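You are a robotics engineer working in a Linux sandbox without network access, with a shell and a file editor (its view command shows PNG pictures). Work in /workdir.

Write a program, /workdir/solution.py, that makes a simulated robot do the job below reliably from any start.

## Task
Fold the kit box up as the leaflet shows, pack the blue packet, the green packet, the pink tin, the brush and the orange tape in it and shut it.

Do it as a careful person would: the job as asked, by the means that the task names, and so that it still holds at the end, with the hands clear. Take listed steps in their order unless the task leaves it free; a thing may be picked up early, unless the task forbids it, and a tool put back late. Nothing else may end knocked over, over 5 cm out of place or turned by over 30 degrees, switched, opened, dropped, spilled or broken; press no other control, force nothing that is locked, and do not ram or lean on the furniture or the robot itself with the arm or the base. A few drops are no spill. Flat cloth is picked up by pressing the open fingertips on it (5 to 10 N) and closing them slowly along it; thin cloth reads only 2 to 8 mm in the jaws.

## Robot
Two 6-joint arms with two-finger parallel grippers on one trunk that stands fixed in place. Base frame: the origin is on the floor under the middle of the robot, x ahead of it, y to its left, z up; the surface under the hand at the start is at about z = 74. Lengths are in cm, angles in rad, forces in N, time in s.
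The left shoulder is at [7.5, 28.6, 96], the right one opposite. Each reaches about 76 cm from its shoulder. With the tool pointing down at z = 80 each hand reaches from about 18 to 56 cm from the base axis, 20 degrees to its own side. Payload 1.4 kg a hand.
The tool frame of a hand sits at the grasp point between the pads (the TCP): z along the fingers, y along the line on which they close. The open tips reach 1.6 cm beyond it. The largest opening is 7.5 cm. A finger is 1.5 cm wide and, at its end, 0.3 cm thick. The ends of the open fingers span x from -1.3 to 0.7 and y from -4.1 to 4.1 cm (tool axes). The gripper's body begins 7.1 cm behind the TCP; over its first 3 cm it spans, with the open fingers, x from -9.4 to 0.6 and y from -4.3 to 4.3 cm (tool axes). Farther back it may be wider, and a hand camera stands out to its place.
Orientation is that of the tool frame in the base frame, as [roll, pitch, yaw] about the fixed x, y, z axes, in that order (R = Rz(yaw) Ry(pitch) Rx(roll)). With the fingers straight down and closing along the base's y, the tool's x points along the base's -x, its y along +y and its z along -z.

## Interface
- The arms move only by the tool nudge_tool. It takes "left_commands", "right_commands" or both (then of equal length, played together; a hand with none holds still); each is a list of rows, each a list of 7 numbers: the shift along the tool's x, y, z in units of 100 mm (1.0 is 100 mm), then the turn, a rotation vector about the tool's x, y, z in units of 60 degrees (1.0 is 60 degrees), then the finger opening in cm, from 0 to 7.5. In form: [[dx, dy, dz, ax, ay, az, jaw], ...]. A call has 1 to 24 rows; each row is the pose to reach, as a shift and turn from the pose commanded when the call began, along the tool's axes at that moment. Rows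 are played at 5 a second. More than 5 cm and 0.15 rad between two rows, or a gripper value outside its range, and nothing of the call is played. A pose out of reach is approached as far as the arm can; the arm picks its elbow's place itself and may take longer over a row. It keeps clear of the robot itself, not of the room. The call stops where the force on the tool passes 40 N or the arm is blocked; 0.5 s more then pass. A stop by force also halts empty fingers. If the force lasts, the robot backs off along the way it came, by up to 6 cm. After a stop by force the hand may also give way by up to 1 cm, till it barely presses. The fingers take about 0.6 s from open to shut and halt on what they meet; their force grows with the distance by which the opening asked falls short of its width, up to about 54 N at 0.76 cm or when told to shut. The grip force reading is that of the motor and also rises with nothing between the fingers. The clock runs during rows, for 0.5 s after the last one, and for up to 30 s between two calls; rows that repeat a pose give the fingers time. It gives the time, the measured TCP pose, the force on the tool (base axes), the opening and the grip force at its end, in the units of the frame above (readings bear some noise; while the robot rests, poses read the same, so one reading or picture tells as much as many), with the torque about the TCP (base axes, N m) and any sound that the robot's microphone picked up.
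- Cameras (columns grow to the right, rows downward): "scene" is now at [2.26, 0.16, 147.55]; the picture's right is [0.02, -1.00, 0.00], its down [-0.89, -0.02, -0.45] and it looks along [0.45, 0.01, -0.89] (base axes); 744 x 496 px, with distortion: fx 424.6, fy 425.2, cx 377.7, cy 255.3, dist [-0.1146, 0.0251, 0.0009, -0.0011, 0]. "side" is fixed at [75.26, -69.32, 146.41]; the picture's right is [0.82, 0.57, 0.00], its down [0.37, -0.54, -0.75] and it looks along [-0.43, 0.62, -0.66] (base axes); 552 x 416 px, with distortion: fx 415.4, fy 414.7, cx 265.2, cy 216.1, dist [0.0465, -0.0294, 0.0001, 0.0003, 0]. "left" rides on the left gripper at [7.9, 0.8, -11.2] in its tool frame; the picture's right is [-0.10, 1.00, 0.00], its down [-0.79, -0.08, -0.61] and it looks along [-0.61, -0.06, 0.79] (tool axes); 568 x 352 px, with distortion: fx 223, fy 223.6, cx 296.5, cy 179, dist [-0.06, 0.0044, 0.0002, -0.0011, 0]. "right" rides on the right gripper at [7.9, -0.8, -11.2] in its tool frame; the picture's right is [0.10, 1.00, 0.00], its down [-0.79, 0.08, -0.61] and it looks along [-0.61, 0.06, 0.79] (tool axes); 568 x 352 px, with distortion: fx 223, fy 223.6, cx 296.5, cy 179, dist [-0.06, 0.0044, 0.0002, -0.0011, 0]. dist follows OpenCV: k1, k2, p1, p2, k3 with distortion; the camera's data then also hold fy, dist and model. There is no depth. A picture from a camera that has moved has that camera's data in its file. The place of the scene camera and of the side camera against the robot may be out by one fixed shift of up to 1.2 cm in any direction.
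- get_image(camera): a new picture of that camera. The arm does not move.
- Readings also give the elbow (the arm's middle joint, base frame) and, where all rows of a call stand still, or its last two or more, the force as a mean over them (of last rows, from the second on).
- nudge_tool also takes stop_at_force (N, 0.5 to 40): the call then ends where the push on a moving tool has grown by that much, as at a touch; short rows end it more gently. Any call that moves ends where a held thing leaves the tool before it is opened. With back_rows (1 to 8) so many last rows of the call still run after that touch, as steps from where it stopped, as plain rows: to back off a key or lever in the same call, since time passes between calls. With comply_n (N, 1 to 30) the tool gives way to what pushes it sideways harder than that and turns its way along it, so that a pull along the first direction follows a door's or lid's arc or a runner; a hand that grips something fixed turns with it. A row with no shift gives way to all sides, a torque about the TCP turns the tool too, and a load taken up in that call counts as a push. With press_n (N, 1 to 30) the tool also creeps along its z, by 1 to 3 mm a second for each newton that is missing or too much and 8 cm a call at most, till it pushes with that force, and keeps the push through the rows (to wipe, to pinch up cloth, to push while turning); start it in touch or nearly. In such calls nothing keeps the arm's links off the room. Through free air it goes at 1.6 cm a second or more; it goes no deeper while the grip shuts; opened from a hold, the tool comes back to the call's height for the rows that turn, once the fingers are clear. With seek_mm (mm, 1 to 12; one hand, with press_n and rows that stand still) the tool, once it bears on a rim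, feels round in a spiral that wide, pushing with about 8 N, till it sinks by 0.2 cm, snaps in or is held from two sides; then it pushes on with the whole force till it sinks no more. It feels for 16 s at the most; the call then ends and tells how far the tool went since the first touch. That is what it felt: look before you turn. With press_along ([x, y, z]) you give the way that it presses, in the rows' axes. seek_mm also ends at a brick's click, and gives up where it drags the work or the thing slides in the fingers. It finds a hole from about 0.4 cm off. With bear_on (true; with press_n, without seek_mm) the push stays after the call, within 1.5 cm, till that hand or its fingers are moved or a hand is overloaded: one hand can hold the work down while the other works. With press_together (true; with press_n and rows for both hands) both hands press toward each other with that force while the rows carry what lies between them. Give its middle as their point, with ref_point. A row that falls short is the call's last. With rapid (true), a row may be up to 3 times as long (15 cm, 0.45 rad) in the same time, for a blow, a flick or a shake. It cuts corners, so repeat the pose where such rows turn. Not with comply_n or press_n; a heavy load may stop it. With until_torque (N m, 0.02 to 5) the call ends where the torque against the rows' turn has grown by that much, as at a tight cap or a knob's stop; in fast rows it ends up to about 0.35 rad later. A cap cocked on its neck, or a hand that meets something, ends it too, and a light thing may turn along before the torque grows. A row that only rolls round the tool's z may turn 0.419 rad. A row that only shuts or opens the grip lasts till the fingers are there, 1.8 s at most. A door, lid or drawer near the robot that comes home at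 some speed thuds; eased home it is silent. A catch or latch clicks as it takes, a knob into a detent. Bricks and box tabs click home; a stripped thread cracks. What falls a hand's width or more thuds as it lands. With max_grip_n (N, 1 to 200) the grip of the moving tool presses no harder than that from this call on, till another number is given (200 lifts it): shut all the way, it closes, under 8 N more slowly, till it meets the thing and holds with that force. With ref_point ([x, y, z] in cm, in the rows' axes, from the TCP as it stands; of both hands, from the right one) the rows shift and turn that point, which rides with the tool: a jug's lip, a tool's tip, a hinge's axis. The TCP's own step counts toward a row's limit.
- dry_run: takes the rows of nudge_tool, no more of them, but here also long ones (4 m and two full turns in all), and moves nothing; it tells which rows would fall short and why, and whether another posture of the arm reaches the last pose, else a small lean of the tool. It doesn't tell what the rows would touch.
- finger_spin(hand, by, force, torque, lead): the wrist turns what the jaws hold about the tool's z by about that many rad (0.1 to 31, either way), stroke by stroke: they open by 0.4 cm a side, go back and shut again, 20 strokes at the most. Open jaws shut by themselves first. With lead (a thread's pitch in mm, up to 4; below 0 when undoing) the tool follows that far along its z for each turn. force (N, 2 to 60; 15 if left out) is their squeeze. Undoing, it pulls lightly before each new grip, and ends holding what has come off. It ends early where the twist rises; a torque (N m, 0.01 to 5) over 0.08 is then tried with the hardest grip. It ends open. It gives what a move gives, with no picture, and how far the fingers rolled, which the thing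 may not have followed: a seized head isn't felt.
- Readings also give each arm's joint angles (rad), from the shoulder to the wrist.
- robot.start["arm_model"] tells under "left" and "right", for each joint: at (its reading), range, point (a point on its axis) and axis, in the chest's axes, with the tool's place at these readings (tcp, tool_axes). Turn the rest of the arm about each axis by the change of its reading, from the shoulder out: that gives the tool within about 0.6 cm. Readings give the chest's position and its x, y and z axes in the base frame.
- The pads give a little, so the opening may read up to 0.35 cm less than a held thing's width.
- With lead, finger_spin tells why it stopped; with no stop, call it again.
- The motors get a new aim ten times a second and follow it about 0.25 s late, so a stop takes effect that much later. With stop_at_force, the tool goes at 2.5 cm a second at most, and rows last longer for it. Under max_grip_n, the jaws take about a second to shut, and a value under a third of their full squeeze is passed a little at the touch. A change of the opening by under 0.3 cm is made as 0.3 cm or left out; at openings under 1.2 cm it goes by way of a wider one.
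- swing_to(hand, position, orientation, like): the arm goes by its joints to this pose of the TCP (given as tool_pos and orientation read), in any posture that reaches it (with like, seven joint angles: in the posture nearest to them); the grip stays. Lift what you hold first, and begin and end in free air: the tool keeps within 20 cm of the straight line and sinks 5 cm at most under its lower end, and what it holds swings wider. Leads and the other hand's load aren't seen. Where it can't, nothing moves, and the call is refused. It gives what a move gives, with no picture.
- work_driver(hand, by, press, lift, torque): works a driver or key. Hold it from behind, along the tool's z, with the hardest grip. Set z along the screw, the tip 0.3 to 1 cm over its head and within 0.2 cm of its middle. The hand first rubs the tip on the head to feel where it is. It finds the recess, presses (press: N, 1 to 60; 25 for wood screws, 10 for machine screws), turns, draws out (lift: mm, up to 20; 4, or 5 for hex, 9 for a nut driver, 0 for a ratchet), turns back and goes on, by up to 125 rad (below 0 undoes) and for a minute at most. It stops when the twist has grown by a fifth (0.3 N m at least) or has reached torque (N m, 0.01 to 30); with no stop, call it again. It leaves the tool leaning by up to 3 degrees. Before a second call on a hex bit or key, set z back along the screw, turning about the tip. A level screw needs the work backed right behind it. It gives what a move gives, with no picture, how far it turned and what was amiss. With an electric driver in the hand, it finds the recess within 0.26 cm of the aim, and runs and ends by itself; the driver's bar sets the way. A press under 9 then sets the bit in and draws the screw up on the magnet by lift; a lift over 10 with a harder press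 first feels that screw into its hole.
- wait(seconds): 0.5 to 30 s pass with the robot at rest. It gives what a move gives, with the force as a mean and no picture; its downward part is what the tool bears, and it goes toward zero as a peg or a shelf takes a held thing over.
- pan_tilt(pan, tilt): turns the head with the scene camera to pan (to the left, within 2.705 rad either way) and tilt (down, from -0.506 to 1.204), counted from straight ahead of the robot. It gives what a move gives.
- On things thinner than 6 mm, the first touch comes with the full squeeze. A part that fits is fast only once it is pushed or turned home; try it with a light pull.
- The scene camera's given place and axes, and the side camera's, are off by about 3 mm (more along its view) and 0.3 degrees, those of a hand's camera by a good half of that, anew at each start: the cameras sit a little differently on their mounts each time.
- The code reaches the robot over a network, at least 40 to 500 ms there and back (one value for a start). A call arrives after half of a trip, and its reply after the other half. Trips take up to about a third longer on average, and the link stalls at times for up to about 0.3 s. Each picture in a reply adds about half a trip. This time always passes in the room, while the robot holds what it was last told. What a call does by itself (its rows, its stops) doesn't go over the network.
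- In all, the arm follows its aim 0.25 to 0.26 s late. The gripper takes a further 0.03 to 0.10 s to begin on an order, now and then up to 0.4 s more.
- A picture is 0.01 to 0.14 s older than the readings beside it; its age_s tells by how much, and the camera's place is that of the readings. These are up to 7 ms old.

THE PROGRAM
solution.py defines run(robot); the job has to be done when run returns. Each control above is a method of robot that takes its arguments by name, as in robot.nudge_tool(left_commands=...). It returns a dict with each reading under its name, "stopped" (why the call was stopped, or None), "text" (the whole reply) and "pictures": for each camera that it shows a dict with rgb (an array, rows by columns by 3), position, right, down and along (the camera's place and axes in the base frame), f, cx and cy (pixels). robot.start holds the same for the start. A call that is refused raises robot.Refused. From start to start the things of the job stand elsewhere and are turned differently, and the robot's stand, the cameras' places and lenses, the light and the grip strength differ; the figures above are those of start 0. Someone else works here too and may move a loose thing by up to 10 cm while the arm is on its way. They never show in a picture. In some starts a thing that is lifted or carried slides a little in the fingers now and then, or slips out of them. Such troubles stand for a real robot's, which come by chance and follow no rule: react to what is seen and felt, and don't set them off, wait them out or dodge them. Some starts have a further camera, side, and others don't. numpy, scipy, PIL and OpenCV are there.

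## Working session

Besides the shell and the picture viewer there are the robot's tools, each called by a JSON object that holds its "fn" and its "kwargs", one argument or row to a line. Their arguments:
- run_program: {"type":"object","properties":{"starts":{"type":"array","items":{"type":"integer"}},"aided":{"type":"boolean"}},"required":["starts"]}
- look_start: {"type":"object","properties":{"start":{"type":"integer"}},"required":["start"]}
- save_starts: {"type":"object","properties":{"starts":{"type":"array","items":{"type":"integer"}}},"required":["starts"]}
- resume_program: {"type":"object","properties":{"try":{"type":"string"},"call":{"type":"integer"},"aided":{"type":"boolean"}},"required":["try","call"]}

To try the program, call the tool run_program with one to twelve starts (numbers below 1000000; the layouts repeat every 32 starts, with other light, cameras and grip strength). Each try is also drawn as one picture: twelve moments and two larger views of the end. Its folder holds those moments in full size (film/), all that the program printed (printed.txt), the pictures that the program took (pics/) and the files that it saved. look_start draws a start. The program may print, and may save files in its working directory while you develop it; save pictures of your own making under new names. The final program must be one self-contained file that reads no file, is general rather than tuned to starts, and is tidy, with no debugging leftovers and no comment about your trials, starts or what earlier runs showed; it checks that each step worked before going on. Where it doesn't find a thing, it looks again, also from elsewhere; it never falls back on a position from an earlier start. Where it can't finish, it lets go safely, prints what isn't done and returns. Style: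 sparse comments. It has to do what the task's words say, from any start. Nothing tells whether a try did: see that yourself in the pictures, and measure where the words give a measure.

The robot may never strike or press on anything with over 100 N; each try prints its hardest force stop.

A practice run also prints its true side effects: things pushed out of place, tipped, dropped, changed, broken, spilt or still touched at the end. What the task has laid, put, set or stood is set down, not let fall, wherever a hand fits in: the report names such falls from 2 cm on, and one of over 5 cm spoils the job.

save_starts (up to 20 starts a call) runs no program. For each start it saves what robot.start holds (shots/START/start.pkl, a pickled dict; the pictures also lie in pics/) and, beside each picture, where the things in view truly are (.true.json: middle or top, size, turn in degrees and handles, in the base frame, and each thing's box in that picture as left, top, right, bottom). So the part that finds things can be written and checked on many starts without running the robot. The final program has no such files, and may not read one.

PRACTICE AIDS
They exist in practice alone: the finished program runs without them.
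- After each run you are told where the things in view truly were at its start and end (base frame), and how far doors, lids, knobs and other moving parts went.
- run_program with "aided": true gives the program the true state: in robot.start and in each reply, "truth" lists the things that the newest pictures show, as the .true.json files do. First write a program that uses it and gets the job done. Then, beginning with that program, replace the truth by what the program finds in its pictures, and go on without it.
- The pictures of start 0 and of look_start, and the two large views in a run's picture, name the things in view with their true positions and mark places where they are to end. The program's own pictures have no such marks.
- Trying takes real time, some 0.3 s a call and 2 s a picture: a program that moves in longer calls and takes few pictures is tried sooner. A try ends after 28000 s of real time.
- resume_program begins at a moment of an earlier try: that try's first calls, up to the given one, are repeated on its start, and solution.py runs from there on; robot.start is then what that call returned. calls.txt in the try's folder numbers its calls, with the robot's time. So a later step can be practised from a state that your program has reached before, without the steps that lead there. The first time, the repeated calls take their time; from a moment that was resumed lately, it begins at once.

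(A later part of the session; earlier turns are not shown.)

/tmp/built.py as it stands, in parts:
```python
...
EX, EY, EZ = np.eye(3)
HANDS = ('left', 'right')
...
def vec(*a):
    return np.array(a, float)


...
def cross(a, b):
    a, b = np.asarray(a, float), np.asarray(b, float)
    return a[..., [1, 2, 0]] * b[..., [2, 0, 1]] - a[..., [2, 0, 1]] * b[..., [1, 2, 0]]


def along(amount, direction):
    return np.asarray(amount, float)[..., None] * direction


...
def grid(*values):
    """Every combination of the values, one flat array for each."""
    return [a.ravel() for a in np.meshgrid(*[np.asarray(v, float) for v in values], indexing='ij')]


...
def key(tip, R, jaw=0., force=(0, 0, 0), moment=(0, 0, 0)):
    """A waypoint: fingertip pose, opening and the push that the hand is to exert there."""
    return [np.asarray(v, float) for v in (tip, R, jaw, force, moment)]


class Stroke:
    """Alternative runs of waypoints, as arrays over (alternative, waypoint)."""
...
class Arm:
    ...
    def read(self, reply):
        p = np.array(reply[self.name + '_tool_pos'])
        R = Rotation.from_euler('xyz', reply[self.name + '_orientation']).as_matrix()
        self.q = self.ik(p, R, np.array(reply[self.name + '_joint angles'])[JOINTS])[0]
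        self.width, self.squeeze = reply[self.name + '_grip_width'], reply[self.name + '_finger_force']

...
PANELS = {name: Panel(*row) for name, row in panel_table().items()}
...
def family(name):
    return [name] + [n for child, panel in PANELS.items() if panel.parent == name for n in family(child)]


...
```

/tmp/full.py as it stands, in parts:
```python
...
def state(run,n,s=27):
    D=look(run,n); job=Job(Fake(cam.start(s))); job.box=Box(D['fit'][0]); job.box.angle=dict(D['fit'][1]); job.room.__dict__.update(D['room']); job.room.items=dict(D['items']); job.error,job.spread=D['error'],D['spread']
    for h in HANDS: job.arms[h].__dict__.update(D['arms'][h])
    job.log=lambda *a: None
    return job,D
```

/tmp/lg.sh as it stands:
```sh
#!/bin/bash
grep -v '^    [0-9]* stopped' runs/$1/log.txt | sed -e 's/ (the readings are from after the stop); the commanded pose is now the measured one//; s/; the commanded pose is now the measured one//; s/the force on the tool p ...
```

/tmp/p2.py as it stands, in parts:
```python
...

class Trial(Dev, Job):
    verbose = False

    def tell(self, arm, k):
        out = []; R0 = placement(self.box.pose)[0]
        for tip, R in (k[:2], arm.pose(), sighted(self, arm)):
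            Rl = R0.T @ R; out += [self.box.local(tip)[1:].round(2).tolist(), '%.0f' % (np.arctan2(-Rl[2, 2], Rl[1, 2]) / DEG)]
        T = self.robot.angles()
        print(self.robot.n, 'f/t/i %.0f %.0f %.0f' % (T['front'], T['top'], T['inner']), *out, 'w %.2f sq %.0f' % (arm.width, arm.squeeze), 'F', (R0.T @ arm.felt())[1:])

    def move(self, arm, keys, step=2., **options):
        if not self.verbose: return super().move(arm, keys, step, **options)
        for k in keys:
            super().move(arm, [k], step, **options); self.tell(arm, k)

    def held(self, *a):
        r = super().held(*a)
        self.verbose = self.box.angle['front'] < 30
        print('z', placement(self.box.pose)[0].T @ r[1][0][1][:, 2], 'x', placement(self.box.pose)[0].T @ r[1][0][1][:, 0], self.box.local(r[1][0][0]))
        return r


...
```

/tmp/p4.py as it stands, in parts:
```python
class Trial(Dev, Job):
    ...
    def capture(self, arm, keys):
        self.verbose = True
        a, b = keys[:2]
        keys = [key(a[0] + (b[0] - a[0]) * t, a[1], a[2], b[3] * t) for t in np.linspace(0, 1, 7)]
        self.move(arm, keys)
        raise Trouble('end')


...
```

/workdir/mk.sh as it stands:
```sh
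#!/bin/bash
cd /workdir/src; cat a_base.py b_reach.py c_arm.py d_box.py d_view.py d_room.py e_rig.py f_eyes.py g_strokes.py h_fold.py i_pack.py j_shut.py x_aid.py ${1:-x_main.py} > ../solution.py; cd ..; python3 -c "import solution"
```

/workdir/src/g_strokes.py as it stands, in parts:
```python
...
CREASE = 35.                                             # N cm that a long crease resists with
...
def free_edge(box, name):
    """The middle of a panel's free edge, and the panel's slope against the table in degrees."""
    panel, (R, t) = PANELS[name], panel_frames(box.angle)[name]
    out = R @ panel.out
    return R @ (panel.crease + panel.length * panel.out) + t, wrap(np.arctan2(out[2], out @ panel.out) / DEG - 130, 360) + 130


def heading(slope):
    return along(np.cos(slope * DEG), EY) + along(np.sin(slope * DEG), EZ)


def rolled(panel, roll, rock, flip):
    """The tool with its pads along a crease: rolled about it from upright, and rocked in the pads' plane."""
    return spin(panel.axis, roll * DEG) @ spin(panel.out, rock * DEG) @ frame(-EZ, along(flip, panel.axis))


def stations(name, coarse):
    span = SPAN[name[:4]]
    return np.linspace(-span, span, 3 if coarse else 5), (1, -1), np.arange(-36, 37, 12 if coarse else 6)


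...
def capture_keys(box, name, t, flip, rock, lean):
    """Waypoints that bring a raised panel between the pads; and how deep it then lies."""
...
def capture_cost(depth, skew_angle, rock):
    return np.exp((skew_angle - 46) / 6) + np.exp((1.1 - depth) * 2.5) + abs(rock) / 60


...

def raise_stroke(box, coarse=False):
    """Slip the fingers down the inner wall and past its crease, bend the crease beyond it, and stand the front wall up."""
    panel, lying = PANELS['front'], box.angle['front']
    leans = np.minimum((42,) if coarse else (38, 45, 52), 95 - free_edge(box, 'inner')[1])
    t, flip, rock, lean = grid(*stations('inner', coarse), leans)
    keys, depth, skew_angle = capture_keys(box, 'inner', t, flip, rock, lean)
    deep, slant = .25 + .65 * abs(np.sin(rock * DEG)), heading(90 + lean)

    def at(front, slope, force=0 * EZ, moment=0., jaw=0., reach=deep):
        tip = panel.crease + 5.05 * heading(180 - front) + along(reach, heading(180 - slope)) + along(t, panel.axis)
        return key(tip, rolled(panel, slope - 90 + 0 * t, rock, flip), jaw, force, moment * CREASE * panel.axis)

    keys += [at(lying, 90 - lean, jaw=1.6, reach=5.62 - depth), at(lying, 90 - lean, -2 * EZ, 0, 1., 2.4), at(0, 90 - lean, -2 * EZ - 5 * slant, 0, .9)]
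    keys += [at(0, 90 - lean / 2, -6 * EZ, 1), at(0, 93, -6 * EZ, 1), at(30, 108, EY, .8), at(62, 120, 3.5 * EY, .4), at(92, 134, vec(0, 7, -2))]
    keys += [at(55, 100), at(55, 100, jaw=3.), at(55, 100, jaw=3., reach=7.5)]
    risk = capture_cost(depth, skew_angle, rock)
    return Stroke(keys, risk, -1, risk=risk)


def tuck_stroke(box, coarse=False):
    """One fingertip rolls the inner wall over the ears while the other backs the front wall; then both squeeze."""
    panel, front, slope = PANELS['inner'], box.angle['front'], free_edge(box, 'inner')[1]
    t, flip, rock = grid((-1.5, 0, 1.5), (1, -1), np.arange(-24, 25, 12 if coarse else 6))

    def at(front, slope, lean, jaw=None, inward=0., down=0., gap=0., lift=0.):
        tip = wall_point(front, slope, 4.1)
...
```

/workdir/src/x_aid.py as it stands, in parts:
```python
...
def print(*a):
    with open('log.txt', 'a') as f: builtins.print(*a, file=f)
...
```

```bash
cd /workdir; python3 - <<'EOF'
s=open('/tmp/p2.py').read()
s=s.replace("class Trial(Dev, Job):", '''def raise_stroke(box, coarse=False):
    panel, lying = PANELS['front'], box.angle['front']
    leans = np.minimum((42,) if coarse else (30, 38, 45), 95 - free_edge(box, 'inner')[1])
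    t, flip, rock, lean = grid(*stations('inner', coarse), leans)
    keys, depth, skew_angle = capture_keys(box, 'inner', t, flip, rock, lean)

    def at(front, slope, force=0 * EZ, moment=0., jaw=0., reach=5.62 - depth):
        offset = along(reach, heading(180 - slope))
        tip = panel.crease + 5.05 * heading(180 - front) + offset + along(t, panel.axis)
        return key(tip, rolled(panel, slope - 90 + 0 * t, rock, flip), jaw, force, moment * CREASE * panel.axis - cross(offset, force))

    push = vec(0, 12, -2)
    keys += [at(lying, 90 - lean), at(0, 90 - lean, push, .5), at(0, 90 - lean / 2, push, .8), at(0, 90, push, .8), at(0, 105, push, .8), at(30, 108, EY, .8), at(62, 120, 3.5 * EY, .4), at(92, 134, vec(0, 7, -2))]
    keys += [at(55, 100), at(55, 100, jaw=3.), at(55, 100, jaw=3., reach=7.5)]
    risk = capture_cost(depth, skew_angle, rock)
    return Stroke(keys, risk, -1, risk=risk)


class Trial(Dev, Job):
    def raise_front(self):
        plan, keys = self.held(lambda: raise_stroke(self.box), family('front'), 24, 8 * EY)
        self.capture(plan.arm, keys)
        self.move(plan.arm, keys[5:12], step=1.)
        self.move(plan.arm, keys[12:])
''')
open('/tmp/p2b.py','w').write(s)
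EOF
./mk.sh /tmp/p2b.py
```

```text
(no output)
```

{"fn": "resume_program", "kwargs": {
  "try": "089_start15",
  "call": 424,
  "aided": true
}}

```text
start 15: the program ran to its end; ended at 839 s after 0 calls; force stops 0; side effects: none; picture: runs/095_start15/film.png
truly, at the start (base frame, cm): kit box middle [42.2, -1.2, 74.1], turned -21.0 degrees; blue packet middle [33.6, -26.2, 74.9], turned 51.0 degrees; kit box inside top [42.3, -1.1, 74.3], turned -21.0 degrees; green packet middle [45.7, -33.4, 74.9], turned 141.0 degrees; pink tin middle [54.9, -23.4, 74.8], turned -99.0 degrees; brush middle [40.7, 37.8, 74.9], turned -4.0 degrees; orange tape middle [50.8, 57.0, 74.9], turned 40.0 degrees; kit box left front ear middle [26.1, -7.5, 74.1], turned to -0.0 degrees (shut 90.0, open 0.0); kit box wall top middle [36.9, -14.8, 74.1], turned to -0.0 degrees (shut 90.0, open 0.0); kit box front wall middle [37.9, -12.2, 74.1], turned to -0.0 degrees (shut 90.0, open 0.0); kit box inner wall middle [35.8, -17.5, 74.1], turned to -0.0 degrees (shut 90.0, open 0.0); kit box left side middle [30.4, 3.4, 74.1], turned to 0.0 degrees (shut 90.0, open 0.0); kit box left back ear middle [34.7, 14.3, 74.1], turned to 0.0 degrees (shut 90.0, open 0.0); kit box right front ear middle [49.7, -16.8, 74.1], turned to -0.0 degrees (shut 90.0, open 0.0); kit box left lid wing middle [39.9, 24.7, 74.1], turned to 0.0 degrees (shut 90.0, open 0.0); kit box right side middle [54.1, -5.9, 74.1], turned to 0.0 degrees (shut 90.0, open 0.0)
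truly, at the end (base frame, cm): kit box middle [45.2, 1.7, 74.2], turned -3.0 degrees; blue packet middle [33.6, -26.2, 74.9], turned 51.0 degrees; kit box inside top [45.2, 1.9, 74.3], turned -3.0 degrees; green packet middle [45.7, -33.4, 74.9], turned 141.0 degrees; pink tin middle [54.9, -23.4, 74.8], turned -99.0 degrees; brush middle [30.2, 43.0, 74.9], turned 24.0 degrees; orange tape middle [50.8, 57.0, 74.9], turned 40.0 degrees; kit box left side middle [34.9, 2.2, 76.7], turned to 86.6 degrees (shut 90.0, open 0.0); kit box left back ear middle [38.2, 11.0, 76.9], turned to 88.5 degrees (shut 90.0, open 0.0); kit box left front ear middle [37.4, -6.8, 76.9], turned to 88.1 degrees (shut 90.0, open 0.0); kit box back wall middle [45.8, 13.4, 74.2], turned to -0.1 degrees (shut 90.0, open 0.0); kit box front wall middle [44.6, -10.0, 74.2], turned to 0.0 degrees (shut 90.0, open 0.0); kit box wall top middle [44.5, -12.9, 74.2], turned to 10.0 degrees (shut 90.0, open 0.0); kit box right back ear middle [53.2, 10.5, 76.9], turned to 82.4 degrees (shut 90.0, open 0.0); kit box right front ear middle [52.2, -7.8, 76.9], turned to 83.8 degrees (shut 90.0, open 0.0); kit box right side middle [55.5, 1.2, 76.7], turned to 85.7 degrees (shut 90.0, open 0.0)
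truly, parts that move: kit box left front ear turns from 90 (shut) to 0 (open) degrees: -0 at the start, -0 to 88.1 on the way, 88.1 at the end; kit box wall top turns from 90 (shut) to 0 (open) degrees: -0 at the start, -0 to 10 on the way, 10 at the end; kit box front wall turns from 90 (shut) to 0 (open) degrees: -0 at the start, -0 to -0 on the way, 0 at the end; kit box inner wall turns from 90 (shut) to 0 (open) degrees: -0 at the start, -0 to -0 on the way, -0 at the end; kit box left side turns from 90 (shut) to 0 (open) degrees: 0 at the start, 0 to 86.6 on the way, 86.6 at the end; kit box left back ear turns from 90 (shut) to 0 (open) degrees: 0 at the start, 0 to 88.5 on the way, 88.5 at the end; kit box right front ear turns from 90 (shut) to 0 (open) degrees: -0 at the start, -0 to 83.8 on the way, 83.8 at the end; kit box left lid wing turns from 90 (shut) to 0 (open) degrees: 0 at the start, 0 to 0 on the way, 0 at the end
```

```bash
cd /workdir; cat runs/095_start15/log.txt | cut -c1-260 | head -22
```

```text
super().held(*a)
  File "solution.py", line 1753, in held
    work, holder = self.partners(make, skip, hold)
                   ~~~~~~~~~~~~~^^^^^^^^^^^^^^^^^^
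  File "solution.py", line 1737, in partners
    raise Cramped('no postures for both hands')
<run_path>.Cramped: no postures for both hands
```

```bash
cd /workdir; sed -i 's/push = vec(0, 12, -2)/push = vec(0, 9, -1.5)/; s/family(.front.), 24, 8/family("front"), 18, 8/' /tmp/p2b.py; cat > /tmp/t20.py <<'EOF'
exec(open('/tmp/full.py').read())
src=open('/tmp/p2b.py').read()
exec(src[src.index('def raise_stroke'):src.index('class Trial')])
job, D = state('089_start15', 424, 15)
for h in HANDS:
    p = job.plan(raise_stroke(job.box), family('front'), hands=[h]); print(h, p.margins)
EOF
python3 /tmp/t20.py; cat /tmp/full.py
```

```text
left [-6.06  0.08  2.5   0.13  9.   -6.19 28.73  6.79  1.66]
right [ 2.95  0.09  2.47  7.63  9.   16.34 26.54 13.69  3.57]
import sys,time,pickle; sys.path.insert(0,'/workdir'); sys.path.insert(0,'/tmp')
_t=open('/tmp/ev.py').read().replace("'a_base b_reach c_arm d_box d_view d_room e_rig f_eyes'","'a_base b_reach c_arm d_box d_view d_room e_rig f_eyes g_strokes h_fold i_pack j_shut'").replace('job=Eyes(','job=Job(')
exec(_t)
def state(run,n,s=27):
    D=look(run,n); job=Job(Fake(cam.start(s))); job.box=Box(D['fit'][0]); job.box.angle=dict(D['fit'][1]); job.room.__dict__.update(D['room']); job.room.items=dict(D['items']); job.error,job.spread=D['error'],D['spread']
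    for h in HANDS: job.arms[h].__dict__.update(D['arms'][h])
    job.log=lambda *a: None
    return job,D
```

```bash
cd /workdir; ./mk.sh /tmp/p2b.py
```

```text
(no output)
```

{"fn": "resume_program", "kwargs": {
  "try": "089_start15",
  "call": 424,
  "aided": true
}}

```text
start 15: the program ran to its end; ended at 885 s after 41 calls; force stops 0; side effects: wj kit lid is still touched; picture: runs/096_start15/film.png
truly, at the start (base frame, cm): kit box middle [42.2, -1.2, 74.1], turned -21.0 degrees; blue packet middle [33.6, -26.2, 74.9], turned 51.0 degrees; kit box inside top [42.3, -1.1, 74.3], turned -21.0 degrees; green packet middle [45.7, -33.4, 74.9], turned 141.0 degrees; pink tin middle [54.9, -23.4, 74.8], turned -99.0 degrees; brush middle [40.7, 37.8, 74.9], turned -4.0 degrees; orange tape middle [50.8, 57.0, 74.9], turned 40.0 degrees; kit box left front ear middle [26.1, -7.5, 74.1], turned to -0.0 degrees (shut 90.0, open 0.0); kit box wall top middle [36.9, -14.8, 74.1], turned to -0.0 degrees (shut 90.0, open 0.0); kit box front wall middle [37.9, -12.2, 74.1], turned to -0.0 degrees (shut 90.0, open 0.0); kit box inner wall middle [35.8, -17.5, 74.1], turned to -0.0 degrees (shut 90.0, open 0.0); kit box left side middle [30.4, 3.4, 74.1], turned to 0.0 degrees (shut 90.0, open 0.0); kit box left back ear middle [34.7, 14.3, 74.1], turned to 0.0 degrees (shut 90.0, open 0.0); kit box right front ear middle [49.7, -16.8, 74.1], turned to -0.0 degrees (shut 90.0, open 0.0); kit box left lid wing middle [39.9, 24.7, 74.1], turned to 0.0 degrees (shut 90.0, open 0.0); kit box right side middle [54.1, -5.9, 74.1], turned to 0.0 degrees (shut 90.0, open 0.0)
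truly, at the end (base frame, cm): kit box middle [45.1, 2.1, 74.2], turned -3.0 degrees; blue packet middle [33.6, -26.2, 74.9], turned 51.0 degrees; kit box inside top [45.1, 2.3, 74.3], turned -3.0 degrees; green packet middle [45.7, -33.4, 74.9], turned 141.0 degrees; pink tin middle [54.9, -23.4, 74.8], turned -99.0 degrees; brush middle [30.2, 43.0, 74.9], turned 24.0 degrees; orange tape middle [50.8, 57.0, 74.9], turned 40.0 degrees; kit box inner wall middle [44.4, -10.4, 81.0], turned to 13.0 degrees (shut 90.0, open 0.0); kit box lid middle [46.5, 25.0, 74.1], turned to 0.1 degrees (shut 90.0, open 0.0); kit box back wall middle [45.8, 13.9, 74.1], turned to -0.1 degrees (shut 90.0, open 0.0); kit box right back ear middle [53.2, 10.9, 77.0], turned to 82.4 degrees (shut 90.0, open 0.0); kit box right lid wing middle [58.2, 24.7, 74.2], turned to 0.3 degrees (shut 90.0, open 0.0); kit box wall top middle [44.4, -10.6, 78.2], turned to 36.8 degrees (shut 90.0, open 0.0); kit box left front ear middle [37.2, -6.3, 76.9], turned to 88.2 degrees (shut 90.0, open 0.0); kit box front wall middle [44.5, -8.8, 76.0], turned to 45.9 degrees (shut 90.0, open 0.0); kit box left back ear middle [38.2, 11.5, 76.9], turned to 88.4 degrees (shut 90.0, open 0.0)
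truly, parts that move: kit box left front ear turns from 90 (shut) to 0 (open) degrees: -0 at the start, -0 to 94.3 on the way, 88.2 at the end; kit box wall top turns from 90 (shut) to 0 (open) degrees: -0 at the start, -0 to 73.5 on the way, 36.8 at the end; kit box front wall turns from 90 (shut) to 0 (open) degrees: -0 at the start, -0 to 90.7 on the way, 45.9 at the end; kit box inner wall turns from 90 (shut) to 0 (open) degrees: -0 at the start, -0 to 31.8 on the way, 13 at the end; kit box left side turns from 90 (shut) to 0 (open) degrees: 0 at the start, 0 to 86.6 on the way, 86.4 at the end; kit box left back ear turns from 90 (shut) to 0 (open) degrees: 0 at the start, 0 to 88.5 on the way, 88.4 at the end; kit box right front ear turns from 90 (shut) to 0 (open) degrees: -0 at the start, -0 to 84 on the way, 84 at the end; kit box left lid wing turns from 90 (shut) to 0 (open) degrees: 0 at the start, 0 to 0.2 on the way, 0.2 at the end
```

```bash
cd /workdir; cat runs/096_start15/log.txt | cut -c1-260 | head -22
```

```text
z [ 0.6  0.5 -0.6] x [-0.8  0.4 -0.5] [ -2.4 -20.6   5.4]
436 f/t/i 0 10 12 [-20.65, 5.38] 52 [-20.63, 5.04] 52 [-20.74, 5.36] 52 w 3.58 sq 0 F [-0.5  1. ]
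438 f/t/i 0 10 12 [-18.03, 2.03] 52 [-18.05, 1.95] 52 [-18.35, 2.26] 52 w 3.58 sq 0 F [-0.4  0.6]
440 f/t/i 0 12 12 [-16.73, 2.03] 52 [-16.91, 1.9] 52 [-17.17, 2.17] 52 w 3.58 sq 0 F [0.1 0.5]
442 f/t/i 1 14 14 [-17.44, 1.48] 52 [-17.46, 1.39] 52 [-17.7, 1.64] 52 w 1.79 sq 0 F [-0.8  1.5]
445 f/t/i 4 21 24 [-16.58, 3.37] 52 [-16.44, 3.53] 51 [-16.72, 3.03] 50 w 0.22 sq 50 F [ 0.3 -1.6]
447 f/t/i 8 22 22 [-16.59, 3.2] 52 [-16.27, 3.35] 51 [-16.59, 3.51] 51 w 0.22 sq 51 F [ 7.3 -0.3]
449 f/t/i 10 33 28 [-15.46, 3.81] 71 [-15.23, 3.97] 71 [-15.56, 4.36] 71 w 0.22 sq 50 F [ 8.8 -2.2]
451 f/t/i 7 52 32 [-14.2, 4.02] 90 [-14.11, 4.13] 90 [-14.45, 4.39] 90 w 0.22 sq 50 F [ 9.3 -3.1]
453 f/t/i 5 72 29 [-13.2, 3.89] 105 [-13.12, 4.02] 105 [-13.53, 4.19] 106 w 0.22 sq 50 F [ 9.1 -3.5]
455 f/t/i 10 69 25 [-12.33, 6.36] 108 [-12.65, 6.61] 109 [-13.48, 4.79] 105 w 0.20 sq 50 F [ 0.5 -0.4]
457 f/t/i 17 74 26 [-9.58, 7.96] 120 [-11.12, 8.5] 124 [-12.68, 5.13] 116 w 0.22 sq 50 F [ 5.3 -2.5]
459 f/t/i 91 38 7 [-6.28, 7.98] 134 [-5.94, 8.16] 133 [-6.58, 7.95] 134 w 0.22 sq 50 F [ 7.1 -3.6]
461 f/t/i 50 37 13 [-11.37, 8.1] 100 [-11.37, 8.19] 101 [-12.01, 7.77] 99 w 0.20 sq 50 F [-0.3 -3. ]
463 f/t/i 46 37 13 [-11.37, 8.1] 100 [-11.25, 8.02] 100 [-11.62, 8.19] 99 w 3.00 sq 0 F [-0.3  0.5]
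465 f/t/i 46 37 13 [-10.74, 11.67] 100 [-10.71, 11.81] 100 [-10.99, 12.05] 100 w 3.00 sq 0 F [-0.  -0.1]
```

```bash
cd /workdir; for s in 15 29 2 13 4 14; do echo == $s; grep -E '^    [0-9]+ stopped' runs/089_start$s/log.txt | cut -c1-110 | while read n rest; do echo "$n $rest"; grep -E "^($((n-1))) " runs/089_start$s/forces.txt | cut -c1-190; done; done 2>/dev/null | head -60
```

```text
== 15
50 stopped in row 1 (right hand): the force on the tool passed its limit at 40 N (the readings are from af
49 r plan [  2.8  -1.1 -28. ] read [-4.5  0.  32.2] felt [  0.9  -1.9 -29. ] q [ 1.   0.8  1.6  0.7  1.6 -0.3] tip [29.2  1.  74.4] z [ 0.1  0.1 -1. ] w 6.5 
65 stopped in row 1 (left hand): the force on the tool passed its limit at 40 N (the readings are from aft
64 l plan [  2.8  -1.  -28. ] read [-3.1  1.8 28.5] felt [  0.6   0.4 -27.2] q [ 0.9  0.7  1.9  0.5  1.5 -1. ] tip [31.   3.3 73.9] z [-0.  -0.1 -1. ] w 6.5 
203 stopped in row 4 (right hand): the held thing left the tool; the commanded pose is now the measured on
202 r plan [ -3.2  -5.8 -22.6] read [ 3.8  5.7 22.8] felt [ -6.3 -11.1 -22. ] q [0.6 1.1 1.2 1.5 2.  1.2] tip [ 33.  -14.2  76.5] z [-0.2 -0.6 -0.8] w 5.3 
217 stopped in row 1 (left hand): the arm was blocked (hand on something outside); the commanded pose is n
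216 l plan [  1.4   2.6 -28. ] read [-2.2 -1.5 28. ] felt [  1.    1.2 -27.1] q [1.1 1.1 1.  0.8 1.8 0.5] tip [ 31.9 -15.   73.9] z [ 0.3 -0.1 -1. ] w 7.4 
535 stopped in row 8 (right hand): the held thing left the tool; the commanded pose is now the measured on
609 stopped in row 6 (right hand): the held thing left the tool; the commanded pose is now the measured on
== 29
48 stopped in row 3 (right hand): the force on the tool passed its limit at 40 N (the readings are from af
206 stopped in row 1 (right hand): the arm was blocked (hand on something outside); the commanded pose is
205 r plan [ -1.8   2.4 -28. ] read [ 1.6  0.4 30.2] felt [ -1.5   0.6 -29.3] q [ 0.2  1.1  1.   1.   1.5 -0.4] tip [ 53.  -17.2  74.3] z [ 0.1  0.1 -1. ] w 7.4 
218 stopped in row 11 (right hand): the arm was blocked (hand on something outside); the commanded pose is
422 stopped in row 5 (right hand): the force on the tool passed its limit at 40 N (the readings are from a
442 stopped in row 10 (right hand): the held thing left the tool; the commanded pose is now the measured o
== 2
60 stopped in row 4 (right hand): the force on the tool passed its limit at 40 N (the readings are from af
74 stopped in row 4 (right hand): the force on the tool passed its limit at 40 N (the readings are from af
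73 r plan [ 0.  0. -3.] read [-15.7  -8.2  24.9] felt [ 13.6   6.1 -20.1] q [ 1.   0.5  2.5 -0.4  1.8 -0.6] tip [31.6 -3.2 75.5] z [ 0.5  0.4 -0.8] w 3.8 
86 stopped in row 4 (left hand): the force on the tool passed its limit at 40 N (the readings are from aft
110 stopped in row 5 (right hand): the force on the tool passed its limit at 40 N (the readings are from a
180 stopped in row 6 (right hand): the held thing left the tool; the commanded pose is now the measured on
179 r plan [  7.2  -2.4 -21.6] read [-5.2  2.3 18.4] felt [  8.3  -3.3 -18.7] q [ 0.6  0.7  2.  -0.2  2.  -0.8] tip [ 48.8 -14.5  76.1] z [ 0.7 -0.1 -0.7] w 4.4 
395 stopped in row 11 (right hand): the force on the tool passed its limit at 40 N (the readings are from
501 stopped in row 6 (left hand): the held thing left the tool; the commanded pose is now the measured one
500 l plan [ -6.6   0.5 -22.6] read [ 5.1  0.1 20.9] felt [ -9.4  -0.2 -19.7] q [ 0.3  1.   1.5  1.3  1.3 -1.4] tip [33.1 21.1 75.3] z [-0.6 -0.1 -0.8] w 3.9 
517 stopped in row 6 (left hand): the held thing left the tool; the commanded pose is now the measured one
516 l plan [ -6.6   0.5 -22.6] read [ 5.5 -0.8 19.5] felt [ -9.2   0.9 -19.7] q [0.1 1.  1.5 1.3 1.6 1.6] tip [33.1 22.2 75.3] z [-0.6  0.2 -0.8] w 3.8 
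544 stopped in row 6 (left hand): the held thing left the tool; the commanded pose is now the measured one
543 l plan [  0.8   6.6 -22.6] read [-0.7 -3.8 18.1] felt [  1.3   8.1 -18.5] q [0.3 0.9 1.5 0.7 2.2 0.1] tip [47.  29.6 75.3] z [ 0.2  0.6 -0.8] w 3.9 
640 stopped in row 7 (right hand): the held thing left the tool; the commanded pose is now the measured on
== 13
66 stopped in row 6 (right hand): the held thing left the tool; the commanded pose is now the measured one
65 r plan [  7.2  -2.3 -21.6] read [-4.5  1.6 17. ] felt [  5.5  -2.5 -15.7] q [ 0.6  0.7  2.1 -0.3  2.  -0.8] tip [ 49.  -11.7  75.8] z [ 0.7  0.  -0.7] w 4.0 
90 stopped in row 1 (right hand): the force on the tool passed its limit at 40 N (the readings are from af
89 r plan [  2.8  -1.  -28. ] read [-4.3  0.  29.1] felt [  1.3   0.5 -27.4] q [ 1.   0.8  1.7  0.6  1.6 -0.2] tip [27.1  2.8 73.9] z [ 0.1  0.1 -1. ] w 6.5 
193 stopped in row 4 (right hand): the held thing left the tool; the commanded pose is now the measured on
192 r plan [ -2.1  -6.3 -22.6] read [ 0.8  4.7 18. ] felt [ -2.3  -8.9 -18.5] q [0.6 0.9 1.5 1.2 2.  1. ] tip [ 33.4 -18.   75.6] z [-0.1 -0.6 -0.8] w 5.2 
412 stopped in row 6 (left hand): the held thing left the tool; the commanded pose is now the measured one
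411 l plan [  7.5   0.9 -21.6] read [-3.4  0.5 15.4] felt [  5.   -0.  -14.7] q [ 0.3  0.6  2.4 -0.6  1.7 -1.2] tip [48.1 23.7 75.9] z [ 0.7 -0.  -0.7] w 3.9 
473 stopped in row 6 (left hand): the held thing left the tool; the commanded pose is now the measured one
472 l plan [ -7.6  -0.2 -21.6] read [ 6.  -0.8 19.4] felt [-10.2  -2.  -19.1] q [ 0.3  0.9  1.6  1.3  1.1 -1.3] tip [29.1 18.4 76. ] z [-0.7 -0.2 -0.7] w 3.9 
484 stopped in row 5 (left hand): the force on the tool passed its limit at 40 N (the readings are from af
511 stopped in row 6 (left hand): the held thing left the tool; the commanded pose is now the measured one
510 l plan [  0.1   6.7 -22.6] read [ 0.6 -4.7 20. ] felt [  0.4   8.1 -19.8] q [0.2 0.8 1.8 0.6 2.2 0.2] tip [40.8 32.8 75.8] z [ 0.1  0.6 -0.8] w 3.9 
== 4
415 stopped in row 3 (right hand): the held thing left the tool; the commanded pose is now the measured on
524 stopped in row 6 (left hand): the held thing left the tool; the commanded pose is now the measured one
523 l plan [  7.1   2.6 -21.6] read [-5.9 -3.2 19.8] felt [  6.2   2.6 -18.4] q [ 0.4  0.7  2.1 -0.3  1.9 -1. ] tip [50.7 22.8 76.2] z [ 0.7  0.1 -0.7] w 3.9 
551 stopped in row 6 (left hand): the held thing left the tool; the commanded pose is now the measured one
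550 l plan [ -2.7   6.1 -22.6] read [ 3.2 -4.9 22.7] felt [ -4.9   8.  -21.2] q [0.3 1.  1.5 1.1 2.1 0.8] tip [39.  28.7 76.1] z [-0.1  0.6 -0.8] w 3.9 
562 stopped in row 5 (left hand): the force on the tool passed its limit at 40 N (the readings are from af
574 stopped in row 4 (left hand): the force on the tool passed its limit at 41 N (the readings are from af
573 l plan [ 0.  0. -3.] read [-12.9   9.9  24.2] felt [  9.1  -7.6 -13.1] q [-0.4  0.4  2.6 -0.4  1.   0.4] tip [36.7 28.9 75.6] z [ 0.6 -0.4 -0.7] w 3.4 
== 14
101 stopped in row 1 (right hand): the force on the tool passed its limit at 40 N (the readings are from a
100 r plan [  3.    0.4 -28. ] read [-4.6 -0.2 25.9] felt [  0.6   0.9 -26.8] q [ 0.6  0.6  2.   0.4  1.4 -1. ] tip [36.5 -8.4 73.9] z [ 0.   0.2 -1. ] w 6.4 
```

```bash
cd /workdir; /tmp/lg.sh 089_start13 150 | sed -n '/checkpoint wings/,$p' | head -24; for s in 1 4 14 2; do echo == $s; /tmp/lg.sh 089_start$s 130 | sed -n '/checkpoint wings/,$p' | grep -v -E '^[0-9]+ [0-9]+s (cap|packed)' | cut -d'|' -f1 | head -24; done
```

```text
checkpoint wings call 559
570 1065s carry r m3.8 blue packet 24 0.9 4.54 4.54 [-5.7 4.1 1.5] | [41 -2 1.] [-0.4 0.2 -0.1] 
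574 1070s packed None blue packet [-6.1 4.5] | [41 -2 1.] [-0.4 0.2 -0 ] be- 84/88
586 1102s carry r m5.8 green packet 24 0.9 3.91 3.91 [4.7 4 0.6] | [41 -2 1.] [-0.4 0.1 0 ] 
590 1106s packed None green packet [4.7 3.8] | [41 -2 1.] [-0.4 0.1 0 ] 
600 1128s carry r m6.2 pink tin 12 3.51 4.5 4.5 [2.8 -3.1 0.4] | [41 -2 1.] [-0.3 0.1 0 ] 
604 1132s packed None pink tin [2.8 -3.1] | [41 -2 1.] [-0.3 0.2 0 ] 
616 1159s carry l m6.1 brush 12 0.15 2.94 2.94 [-0.4 3.8 0.7] | [41 -2 1.] 
620 1163s packed None brush [0.1 3.9] | [41 -2 1.] 
631 1187s carry l m1.5 orange tape 12 1.17 4.92 4.92 [-4.1 -3 0.8] | [41 -2 1.] 
635 1190s packed None orange tape [-3.7 -3 ] | [41 -2 1.] [-0.4 -0 0.2] 
packing the brush: the brush is not under the hand
643 1205s review None | [41 -2 1.] [-0.4 0.1 0.2] 
packing the brush: the brush is not found
680 1261s review None | [41 -2 1.] [-0.4 0.1 0.2] be+ 74/82 be- 79/88
packing the brush: the brush is not under the hand
701 1291s review None | [41 -2 1.] [-0.4 0.1 0.2] 
packing the brush: the brush is not found
738 1346s review None | [41 -2 1.] [-0.4 0.1 0.2] 
packing the brush: the brush is not under the hand
758 1373s review None | [41 -2 1.] [-0.4 0.1 0.2] 
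packing the brush: the brush is not found
792 1425s review None | [41 -2 1.] [-0.4 0.1 0.2] 
807 1440s drag l m1.0 brush [67.5 35.8 -0.9] | [41 -2 1.] [-0.4 0.1 0.3] 
== 1
checkpoint wings call 635
647 1337s carry r m5.8 blue packet 12 1.12 4.48 4.48 [-5.6 3.8 0.7] 
664 1376s carry r m6.3 green packet 24 0.9 3.95 3.92 [4.7 4.1 0.9] 
679 1407s carry r m6.4 pink tin 12 3.39 4.51 4.51 [3.1 -2.8 0.7] 
691 1431s drag l m2.5 brush [46.8 41.4 4.9] 
703 1462s carry l m5.2 brush 12 0.01 2.91 2.91 [-0.3 3.8 0.7] 
719 1498s carry l m5.5 orange tape 12 1.5 4.82 4.82 [-4.1 -3 0.7] 
checkpoint pack call 724
741 1539s lifted l m3.1 
754 1568s over l m2.7 
760 1579s took r m2.6 
shutting the lid: the right arm stopped in row 1 (right hand): the held thing left the tool
784 1620s review None 
802 1650s over l m6.3 
808 1661s took r m3.6 
828 1692s shut None 
checkpoint shut call 829
cpu 94
== 4
checkpoint wings call 633
641 1284s drag r m3.7 blue packet [57 -20.6 -1.3] 
652 1309s carry r m3.9 blue packet 12 1.12 4.56 4.56 [-5.5 4 1.2] 
666 1327s slide r m5.7 [49.6 -2 0.1] [45.6 -5 -0.1] 
676 1349s carry r m6.3 green packet 24 0.9 3.93 3.93 [4.5 4 0.6] 
691 1377s carry r m6.5 pink tin 12 3.18 4.51 4.51 [3 -3 0.3] 
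707 1411s carry l m0.7 brush 24 0.06 2.94 2.94 [-0.3 3.7 0.8] 
722 1442s carry l m2.6 orange tape 34 0.95 4.59 4.59 [-4 -3.4 1 ] 
checkpoint pack call 727
739 1470s slide r m2.3 [46 -5.7 -0.1] [46 3.3 0.3] 
folding the back ear+: no postures for both hands
744 1482s review None 
754 1498s slide l m2.4 [46.2 2.8 0.3] [46.2 5.8 0.4] 
folding the back ear+: no postures for both hands
759 1509s review None 
770 1524s slide r m2.4 [46.2 5.8 0.4] [46.2 8.8 0.4] 
folding the back ear+: no postures for both hands
775 1535s review None 
787 1552s slide r m4.5 [46.5 8.2 0.4] [44.5 8.2 0.2] 
folding the back ear+: no postures for both hands
793 1565s review None 
803 1581s slide l m1.8 [44.7 7.8 0.2] [44.7 13.8 0.2] 
817 1611s ear l m2.6 back ear+ [170.] 0.32 
830 1638s slide l m2.4 [45.1 13.3 0.3] [47.1 4.3 0.3] 
== 14
checkpoint wings call 666
677 1538s carry r m1.9 blue packet 12 1.12 4.47 4.47 [-5.8 3.8 0.4] 
691 1560s slide r m5.9 [46.6 -2.4 0 ] [44.6 -8.4 0.2] 
701 1588s carry r m3.1 green packet 0 1.11 3.93 3.93 [4.5 4.3 0.3] 
715 1620s carry r m0.8 pink tin 34 2.59 4.49 4.49 [2.9 -2.6 0.3] 
732 1664s carry l m4.1 brush 24 -0.27 2.92 2.92 [0.1 3.6 1.3] 
746 1698s carry l m6.0 orange tape 24 0.36 4.62 4.6 [-4 -3.1 0.5] 
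checkpoint pack call 751
764 1732s slide r m2.3 [44.4 -8.5 0.2] [44.4 0.5 0.3] 
folding the back ear+: no postures for both hands
769 1746s review None 
780 1765s slide r m2.2 [44.5 0 0.3] [46.5 9 0.4] 
793 1796s ear l m0.7 back ear+ [170.] 0.25 
810 1833s lifted l m0.0 
823 1866s over l m1.3 
829 1880s took r m-0.3 
852 1921s shut None 
checkpoint shut call 853
cpu 100
== 2
checkpoint wings call 602
614 1245s carry r m3.8 blue packet 34 0.9 4.45 4.45 [-5.4 4.5 1.2] 
630 1282s carry r m4.8 green packet 24 0.9 3.93 3.93 [4.6 4.2 0.7] 
packing the pink tin: the right arm stopped in row 7 (right hand): the held thing left the tool
647 1313s review None 
658 1336s carry r m2.7 pink tin 34 2.59 4.51 4.51 [2.9 -2.5 0.7] 
674 1368s carry l m3.2 brush 12 -0.28 2.92 2.92 [-0.4 3.8 0.6] 
690 1404s carry l m6.3 orange tape 12 1.21 4.85 4.85 [-4.1 -2.9 0.6] 
checkpoint pack call 695
712 1445s lifted l m3.0 
725 1472s over l m6.2 
731 1483s took r m2.1 
751 1516s shut None 
checkpoint shut call 752
cpu 90
```

```bash
cd /workdir; cat src/f_eyes.py
```

```text
# ---------------------------------------------------------------- watching the box

MOUNT = np.r_[[.13] * 3, [.17 * DEG] * 3]
UNKNOWN = np.r_[[DEG] * 6, [.6] * 3, [.3 * DEG] * 3, [2 * DEG] * 6, MOUNT, [2 * DEG] * 6, MOUNT]
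UNSTEADY = np.r_[vec(.1, .1, .1, .3, .3, .3) * DEG, MOUNT / 6]
GROUPS = [['side+'], ['side-'], ['front', 'top', 'inner'], ['back', 'lid'], ['wing+'], ['wing-'], ['flap']] + [[n] for n in NAMES if 'ear' in n]
FIXED = .1                                               # the doubt, in degrees, about a crease that cannot move


def least(name):
    return -50 if 'ear' in name else -10 if name in ('back', 'lid') else -2


class Eyes(Rig):
    """Keeps the box's pose and angles, and the errors of the cameras and joints, fitted to the pictures."""

    def __init__(self, robot):
        super().__init__(robot)
        self.tally = {camera: np.zeros((160, 160)) for camera in CAMERAS}
        self.error, self.spread = np.zeros(36), np.diag(UNKNOWN ** 2)
        self.doubt, self.pressed, self.tucked = dict.fromkeys(PANELS, FIXED), set(), False

    def view(self, camera, reply=None):
        picture = (reply or self.robot.get_image(camera=camera))['pictures'][camera]
        return View(camera, picture, self.arms, self.tally[camera], self.error.reshape(3, 12)[CAMERAS.index(camera)])

    def expect(self, name, angle, doubt=15.):
        self.box.angle[name], self.doubt[name] = angle, doubt

    def probes(self, view):
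        """Points that should look like card (1) or not (-1), on the panels whose angles are sure."""
        sure = ~KIN[[self.doubt[name] > (3 if name in ('back', 'lid') else 8) for name in NAMES]].any(0)
        outline = Outline(view, self.box.pose, self.box.angles(), np.flatnonzero(sure[OWNER])[::2])
        point, normal, free = outline.point[0], outline.normal[0], outline.free[0]
        points = [point[~free][::2]] + [point[free] + k * normal[free] for k in (-.3, -1.2, .3, 1.2)]
        return np.vstack(points), np.repeat((.6, 1, 1, -1, -1), [len(p) for p in points])

    def locate(self, views, shift):
        """Search for the box's pose within about so many cm; gives how well the best one fits."""
        probes = [(view, self.box.local(points), signs) for view in views for points, signs in [self.probes(view)]]
        spread, old = shift * vec(1, 1, .04), self.box.pose

        def score(poses):
            return sum(view.likeness(placed(points, poses), 0) @ signs for view, points, signs in probes) - dot(*[(poses - old) / spread] * 2)

        crowd = old + spread * self.random.normal(size=(int(150 * shift), 3))
        self.box.pose, best = search(score, np.vstack([old, crowd]), spread * .8 / shift ** .5, self.random)
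        return best

    def align(self, view):
        """A first guess of the errors of a hand that is not calibrated yet."""
        (points, signs), own = self.probes(view), np.repeat(CAMERAS, 12) == view.camera
        root = np.linalg.cholesky(self.spread[own][:, own])

        def score(draws):
            twist = draws @ (view.twists @ root).T
            return view.likeness((points - view.C - twist[:, None, :3]) @ rotv(twist[:, 3:]) + view.C, 0) @ signs - dot(draws, draws) / 2

        return own * np.tile(root @ search(score, self.random.normal(size=(600, 12)), .5, self.random, 8)[0], 3)

    def scan(self, views, group, expected):
        """Try other angles for a group of creases; gives how far that changed them."""
        index, doubt = [NAMES.index(name) for name in group], np.array([self.doubt[name] for name in group])
        old, chosen = self.box.angles(), np.flatnonzero(KIN[index[0]][OWNER])[::2]
        low, high = least(group[0]), 112

        def score(values):
            angles = np.repeat(old, len(values), 0)
            angles[:, index] = values
            far = dot(*[(values - expected[index]) / np.maximum(doubt, 4)] * 2)
            return (sum(Outline(view, self.box.pose, angles, chosen).support(2 if view.arm else 1) for view in views)
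                    - 4 * np.log(1 + far / 2) - 99 * ((values < low) | (values > high)).any(1))

        if len(group) == 1:
            crowd, rounds = np.arange(low, high, 3.)[:, None], 1
        else:
            draws = self.random.normal(size=(300 if doubt.max() > 5 else 60, len(group)))
            draws[::2] *= 2.5
            crowd, rounds = np.clip(expected[index] + np.maximum(doubt, 3) * draws, low, high), 3
        best = search(score, np.vstack([old[0, index], crowd]), 3., self.random, rounds)[0]
        self.box.angle.update(zip(group, best))
        return abs(best - old[0, index]).max()

    def refine(self, views, angles, guess):
        """Fit everything to the edges; also gives the share of the box's contour that is seen where it should be."""
        n, noise = len(NAMES), np.zeros(12 * len(views))
        x, mean = np.r_[self.box.pose, guess, self.box.angles()[0], noise], np.r_[self.box.pose, self.error, angles, noise]
        doubt = np.maximum(list(self.doubt.values()), np.minimum(abs(self.box.angles()[0] - angles), 10))
        known = np.diag(np.r_[.7, .7, .03, UNKNOWN, doubt, np.tile(UNSTEADY, len(views))] ** -2.)
        known[3:39, 3:39] = np.linalg.inv(self.spread)
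        for reach in (5, 4, 3, 2):
            angles, rows = x[None, 39:39 + n], []
            R, t = (a[0] for a in stacked_frames(x[:3], angles))
            axes, creases = turned(R, [p.axis for p in PANELS.values()]), turned(R, [p.crease for p in PANELS.values()]) + t
            for k, view in enumerate(views):
                lasting, passing = 3 + 12 * CAMERAS.index(view.camera) + np.arange(12), 39 + n + 12 * k + np.arange(12)
                view.place(x[lasting] + x[passing])
                outline = Outline(view, x[:3], angles)
                (offset, clarity), point, normal = outline.offsets(reach + 2 * bool(view.arm)), outline.point[0], outline.normal[0]
                J, contour = np.zeros((len(point), len(x))), outline.free[0] & ~HINGED
                J[:, :3] = np.c_[normal[:, :2], cross(point - vec(*x[:2], 0), normal)[:, 2]]
                J[:, lasting] = J[:, passing] = -np.c_[normal, cross(point - view.C, normal)] @ view.twists
                J[:, 40:39 + n] = (dot(cross(axes, point[:, None] - creases), normal[:, None]) * KIN.T[OWNER])[:, 1:] * DEG
                sigma = np.hypot(outline.scale[0], np.where(contour, .06, .13))
                rows.append((J / sigma[:, None], offset / sigma, clarity, contour))
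            J, offset, clarity, contour = (np.concatenate(a) for a in zip(*rows))
            step = np.zeros(len(x))
            for width in np.maximum(reach / vec(1.5, 2.5, 3.5), 1.2):
                weight = .4 * np.clip(clarity, 0, 1.5) * (clarity > .15) / (1 + ((offset - J @ step) / width) ** 2) ** 2
                total = known + J.T @ (J * weight[:, None])
                step = np.linalg.solve(total, J.T @ (weight * offset) - known @ (x - mean))
            x = x + step
        seen = contour & (abs(clarity) > .3)
        return x, np.linalg.inv(total), ((clarity > .3) & (abs(offset - J @ step) < 2))[seen].sum() / (seen.sum() + 5)

    def fit(self, views, shift, learn=False):
        """Update the box, and if wanted the errors, from pictures; gives whether they agree with the result."""
        pose, angles, guess = self.box.pose, self.box.angles()[0], self.error
        self.locate(views[:1] if learn else views, shift)
        for view in views[1:] if learn else ():
            guess = guess + self.align(view)
        free = [name for name in NAMES if self.doubt[name] > FIXED]
        for again in range(3):
            groups = [[name for name in group if name in free] for group in GROUPS]
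            change = max([self.scan(views, group, angles) for group in groups if group], default=0)
            if again and change < 7:
                break
            x, spread, self.share = self.refine(views, angles, guess)
            self.box.pose = x[:3]
            self.box.angle.update({name: x[39 + NAMES.index(name)] for name in free})
        if self.share < .6:
            self.box.pose, self.box.angle = pose, dict(zip(NAMES, angles))
            return False
        for name in free:
            i = 39 + NAMES.index(name)
            self.expect(name, np.clip(x[i], least(name), 115), spread[i, i] ** .5 + FIXED)
        if learn:
            self.error, self.spread = x[3:39], spread[3:39, 3:39]
            for arm, error in zip(self.arms.values(), self.error.reshape(3, 12)[1:, :6]):
                arm.way, arm.offset = arm.way + error - arm.offset, error
        return True

    def glance(self, hand=None, shift=1.5, learn=False):
        """Look with the head and a hand; gives whether the box was made out."""
        self.doubt = {name: np.hypot(doubt, 1.5 * (doubt > FIXED)) for name, doubt in self.doubt.items()}
        self.views = [self.view(camera) for camera in ('scene', hand) if camera]
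        if not (self.fit(self.views, shift, learn) or self.fit(self.views, 7, learn)):
            return False
        self.room.items.update(self.room.spot(self.views[0], self.box, self.random))
        return True

    def look(self, hand=None, shift=1.5):
        if not self.glance(hand, shift):
            raise Trouble('the box is not seen where it should be')

    def viewpoint(self, arm, target, tilt=.3, roll=0.):
        """Take a hand to about the target, its camera looking outward from there."""
        shoulder = vec(6, 30 * arm.side, target[2])
        out, (back, up, share) = unit(target - shoulder), grid((0, 3, 6, 10, 15), (0, 3, 7), (1, .5))
        R = rotv(cross(out, EZ) * tilt) @ spin(EZ, roll * share * arm.side) @ frame(-EZ, -out)
        stroke = Stroke([key(target - along(back, out) + along(up, EZ), R, 3.)], (back + up) / 4 - share)
        self.begin(self.choose(stroke, self.obstacles(), hands=[arm.name]))

    def stand_back(self):
        for arm in sorted(self.arms.values(), key=lambda arm: -arm.planned()[0][2]):
            self.park(arm)

    def review(self):
        """Look from wherever it takes to make out the box again."""
        self.stand_back()
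        if self.glance(shift=6):
            return
        self.doubt = {name: 20. if doubt > FIXED else doubt for name, doubt in self.doubt.items()}
        for arm in self.arms.values():
            self.viewpoint(arm, vec(self.box.pose[0] - 6, self.box.pose[1] + 10 * arm.side, TABLE + 18))
            if self.glance(arm.name, 4):
                return

    def find_blank(self):
        self.room.survey(self.view('scene', self.robot.start), self.random)
        self.stand_back()
        for pan, tilt in ((0, 1.07), (0, .9), (.3, 1.07), (-.3, 1.07)):
            self.robot.pan_tilt(pan=pan, tilt=tilt)
            view, guesses = self.view('scene'), []
            for x, y, yaw in zip(*grid([43], (-12, 12), (0, np.pi))):
                self.box = Box((x, y, yaw))
                guesses.append((self.locate([view], 9), tuple(self.box.pose)))
            self.box = Box(max(guesses)[1])
            if self.room.survey(view, self.random) and self.glance(learn=True):
                return
        raise Trouble('the blank and the leaflet are not found')

    def calibrate(self):
        """Both hands look at the flat blank from several sides, which shows the errors of their joints."""
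        for arm in self.arms.values():
            good = 0
            for x, y, z, tilt, roll in ((-4, 16, 16, .2, 0), (-6, 13, 12, .3, 1.1), (6, 14, 14, .6, -.9), (-8, 18, 10, 0, -.5),
                                        (-10, -3, 12, .3, .6), (-2, 3, 11, .5, -.4), (-8, 8, 18, .1, .3), (0, 10, 15, .3, -.2)):
                if good < 6:
                    self.viewpoint(arm, self.box.world(8 * EY) + vec(x, y * arm.side, z), tilt, roll)
                    good += self.glance(arm.name, learn=True)
            if good < 3:
                raise Trouble(f'the {arm.name} camera does not make out the blank')
```

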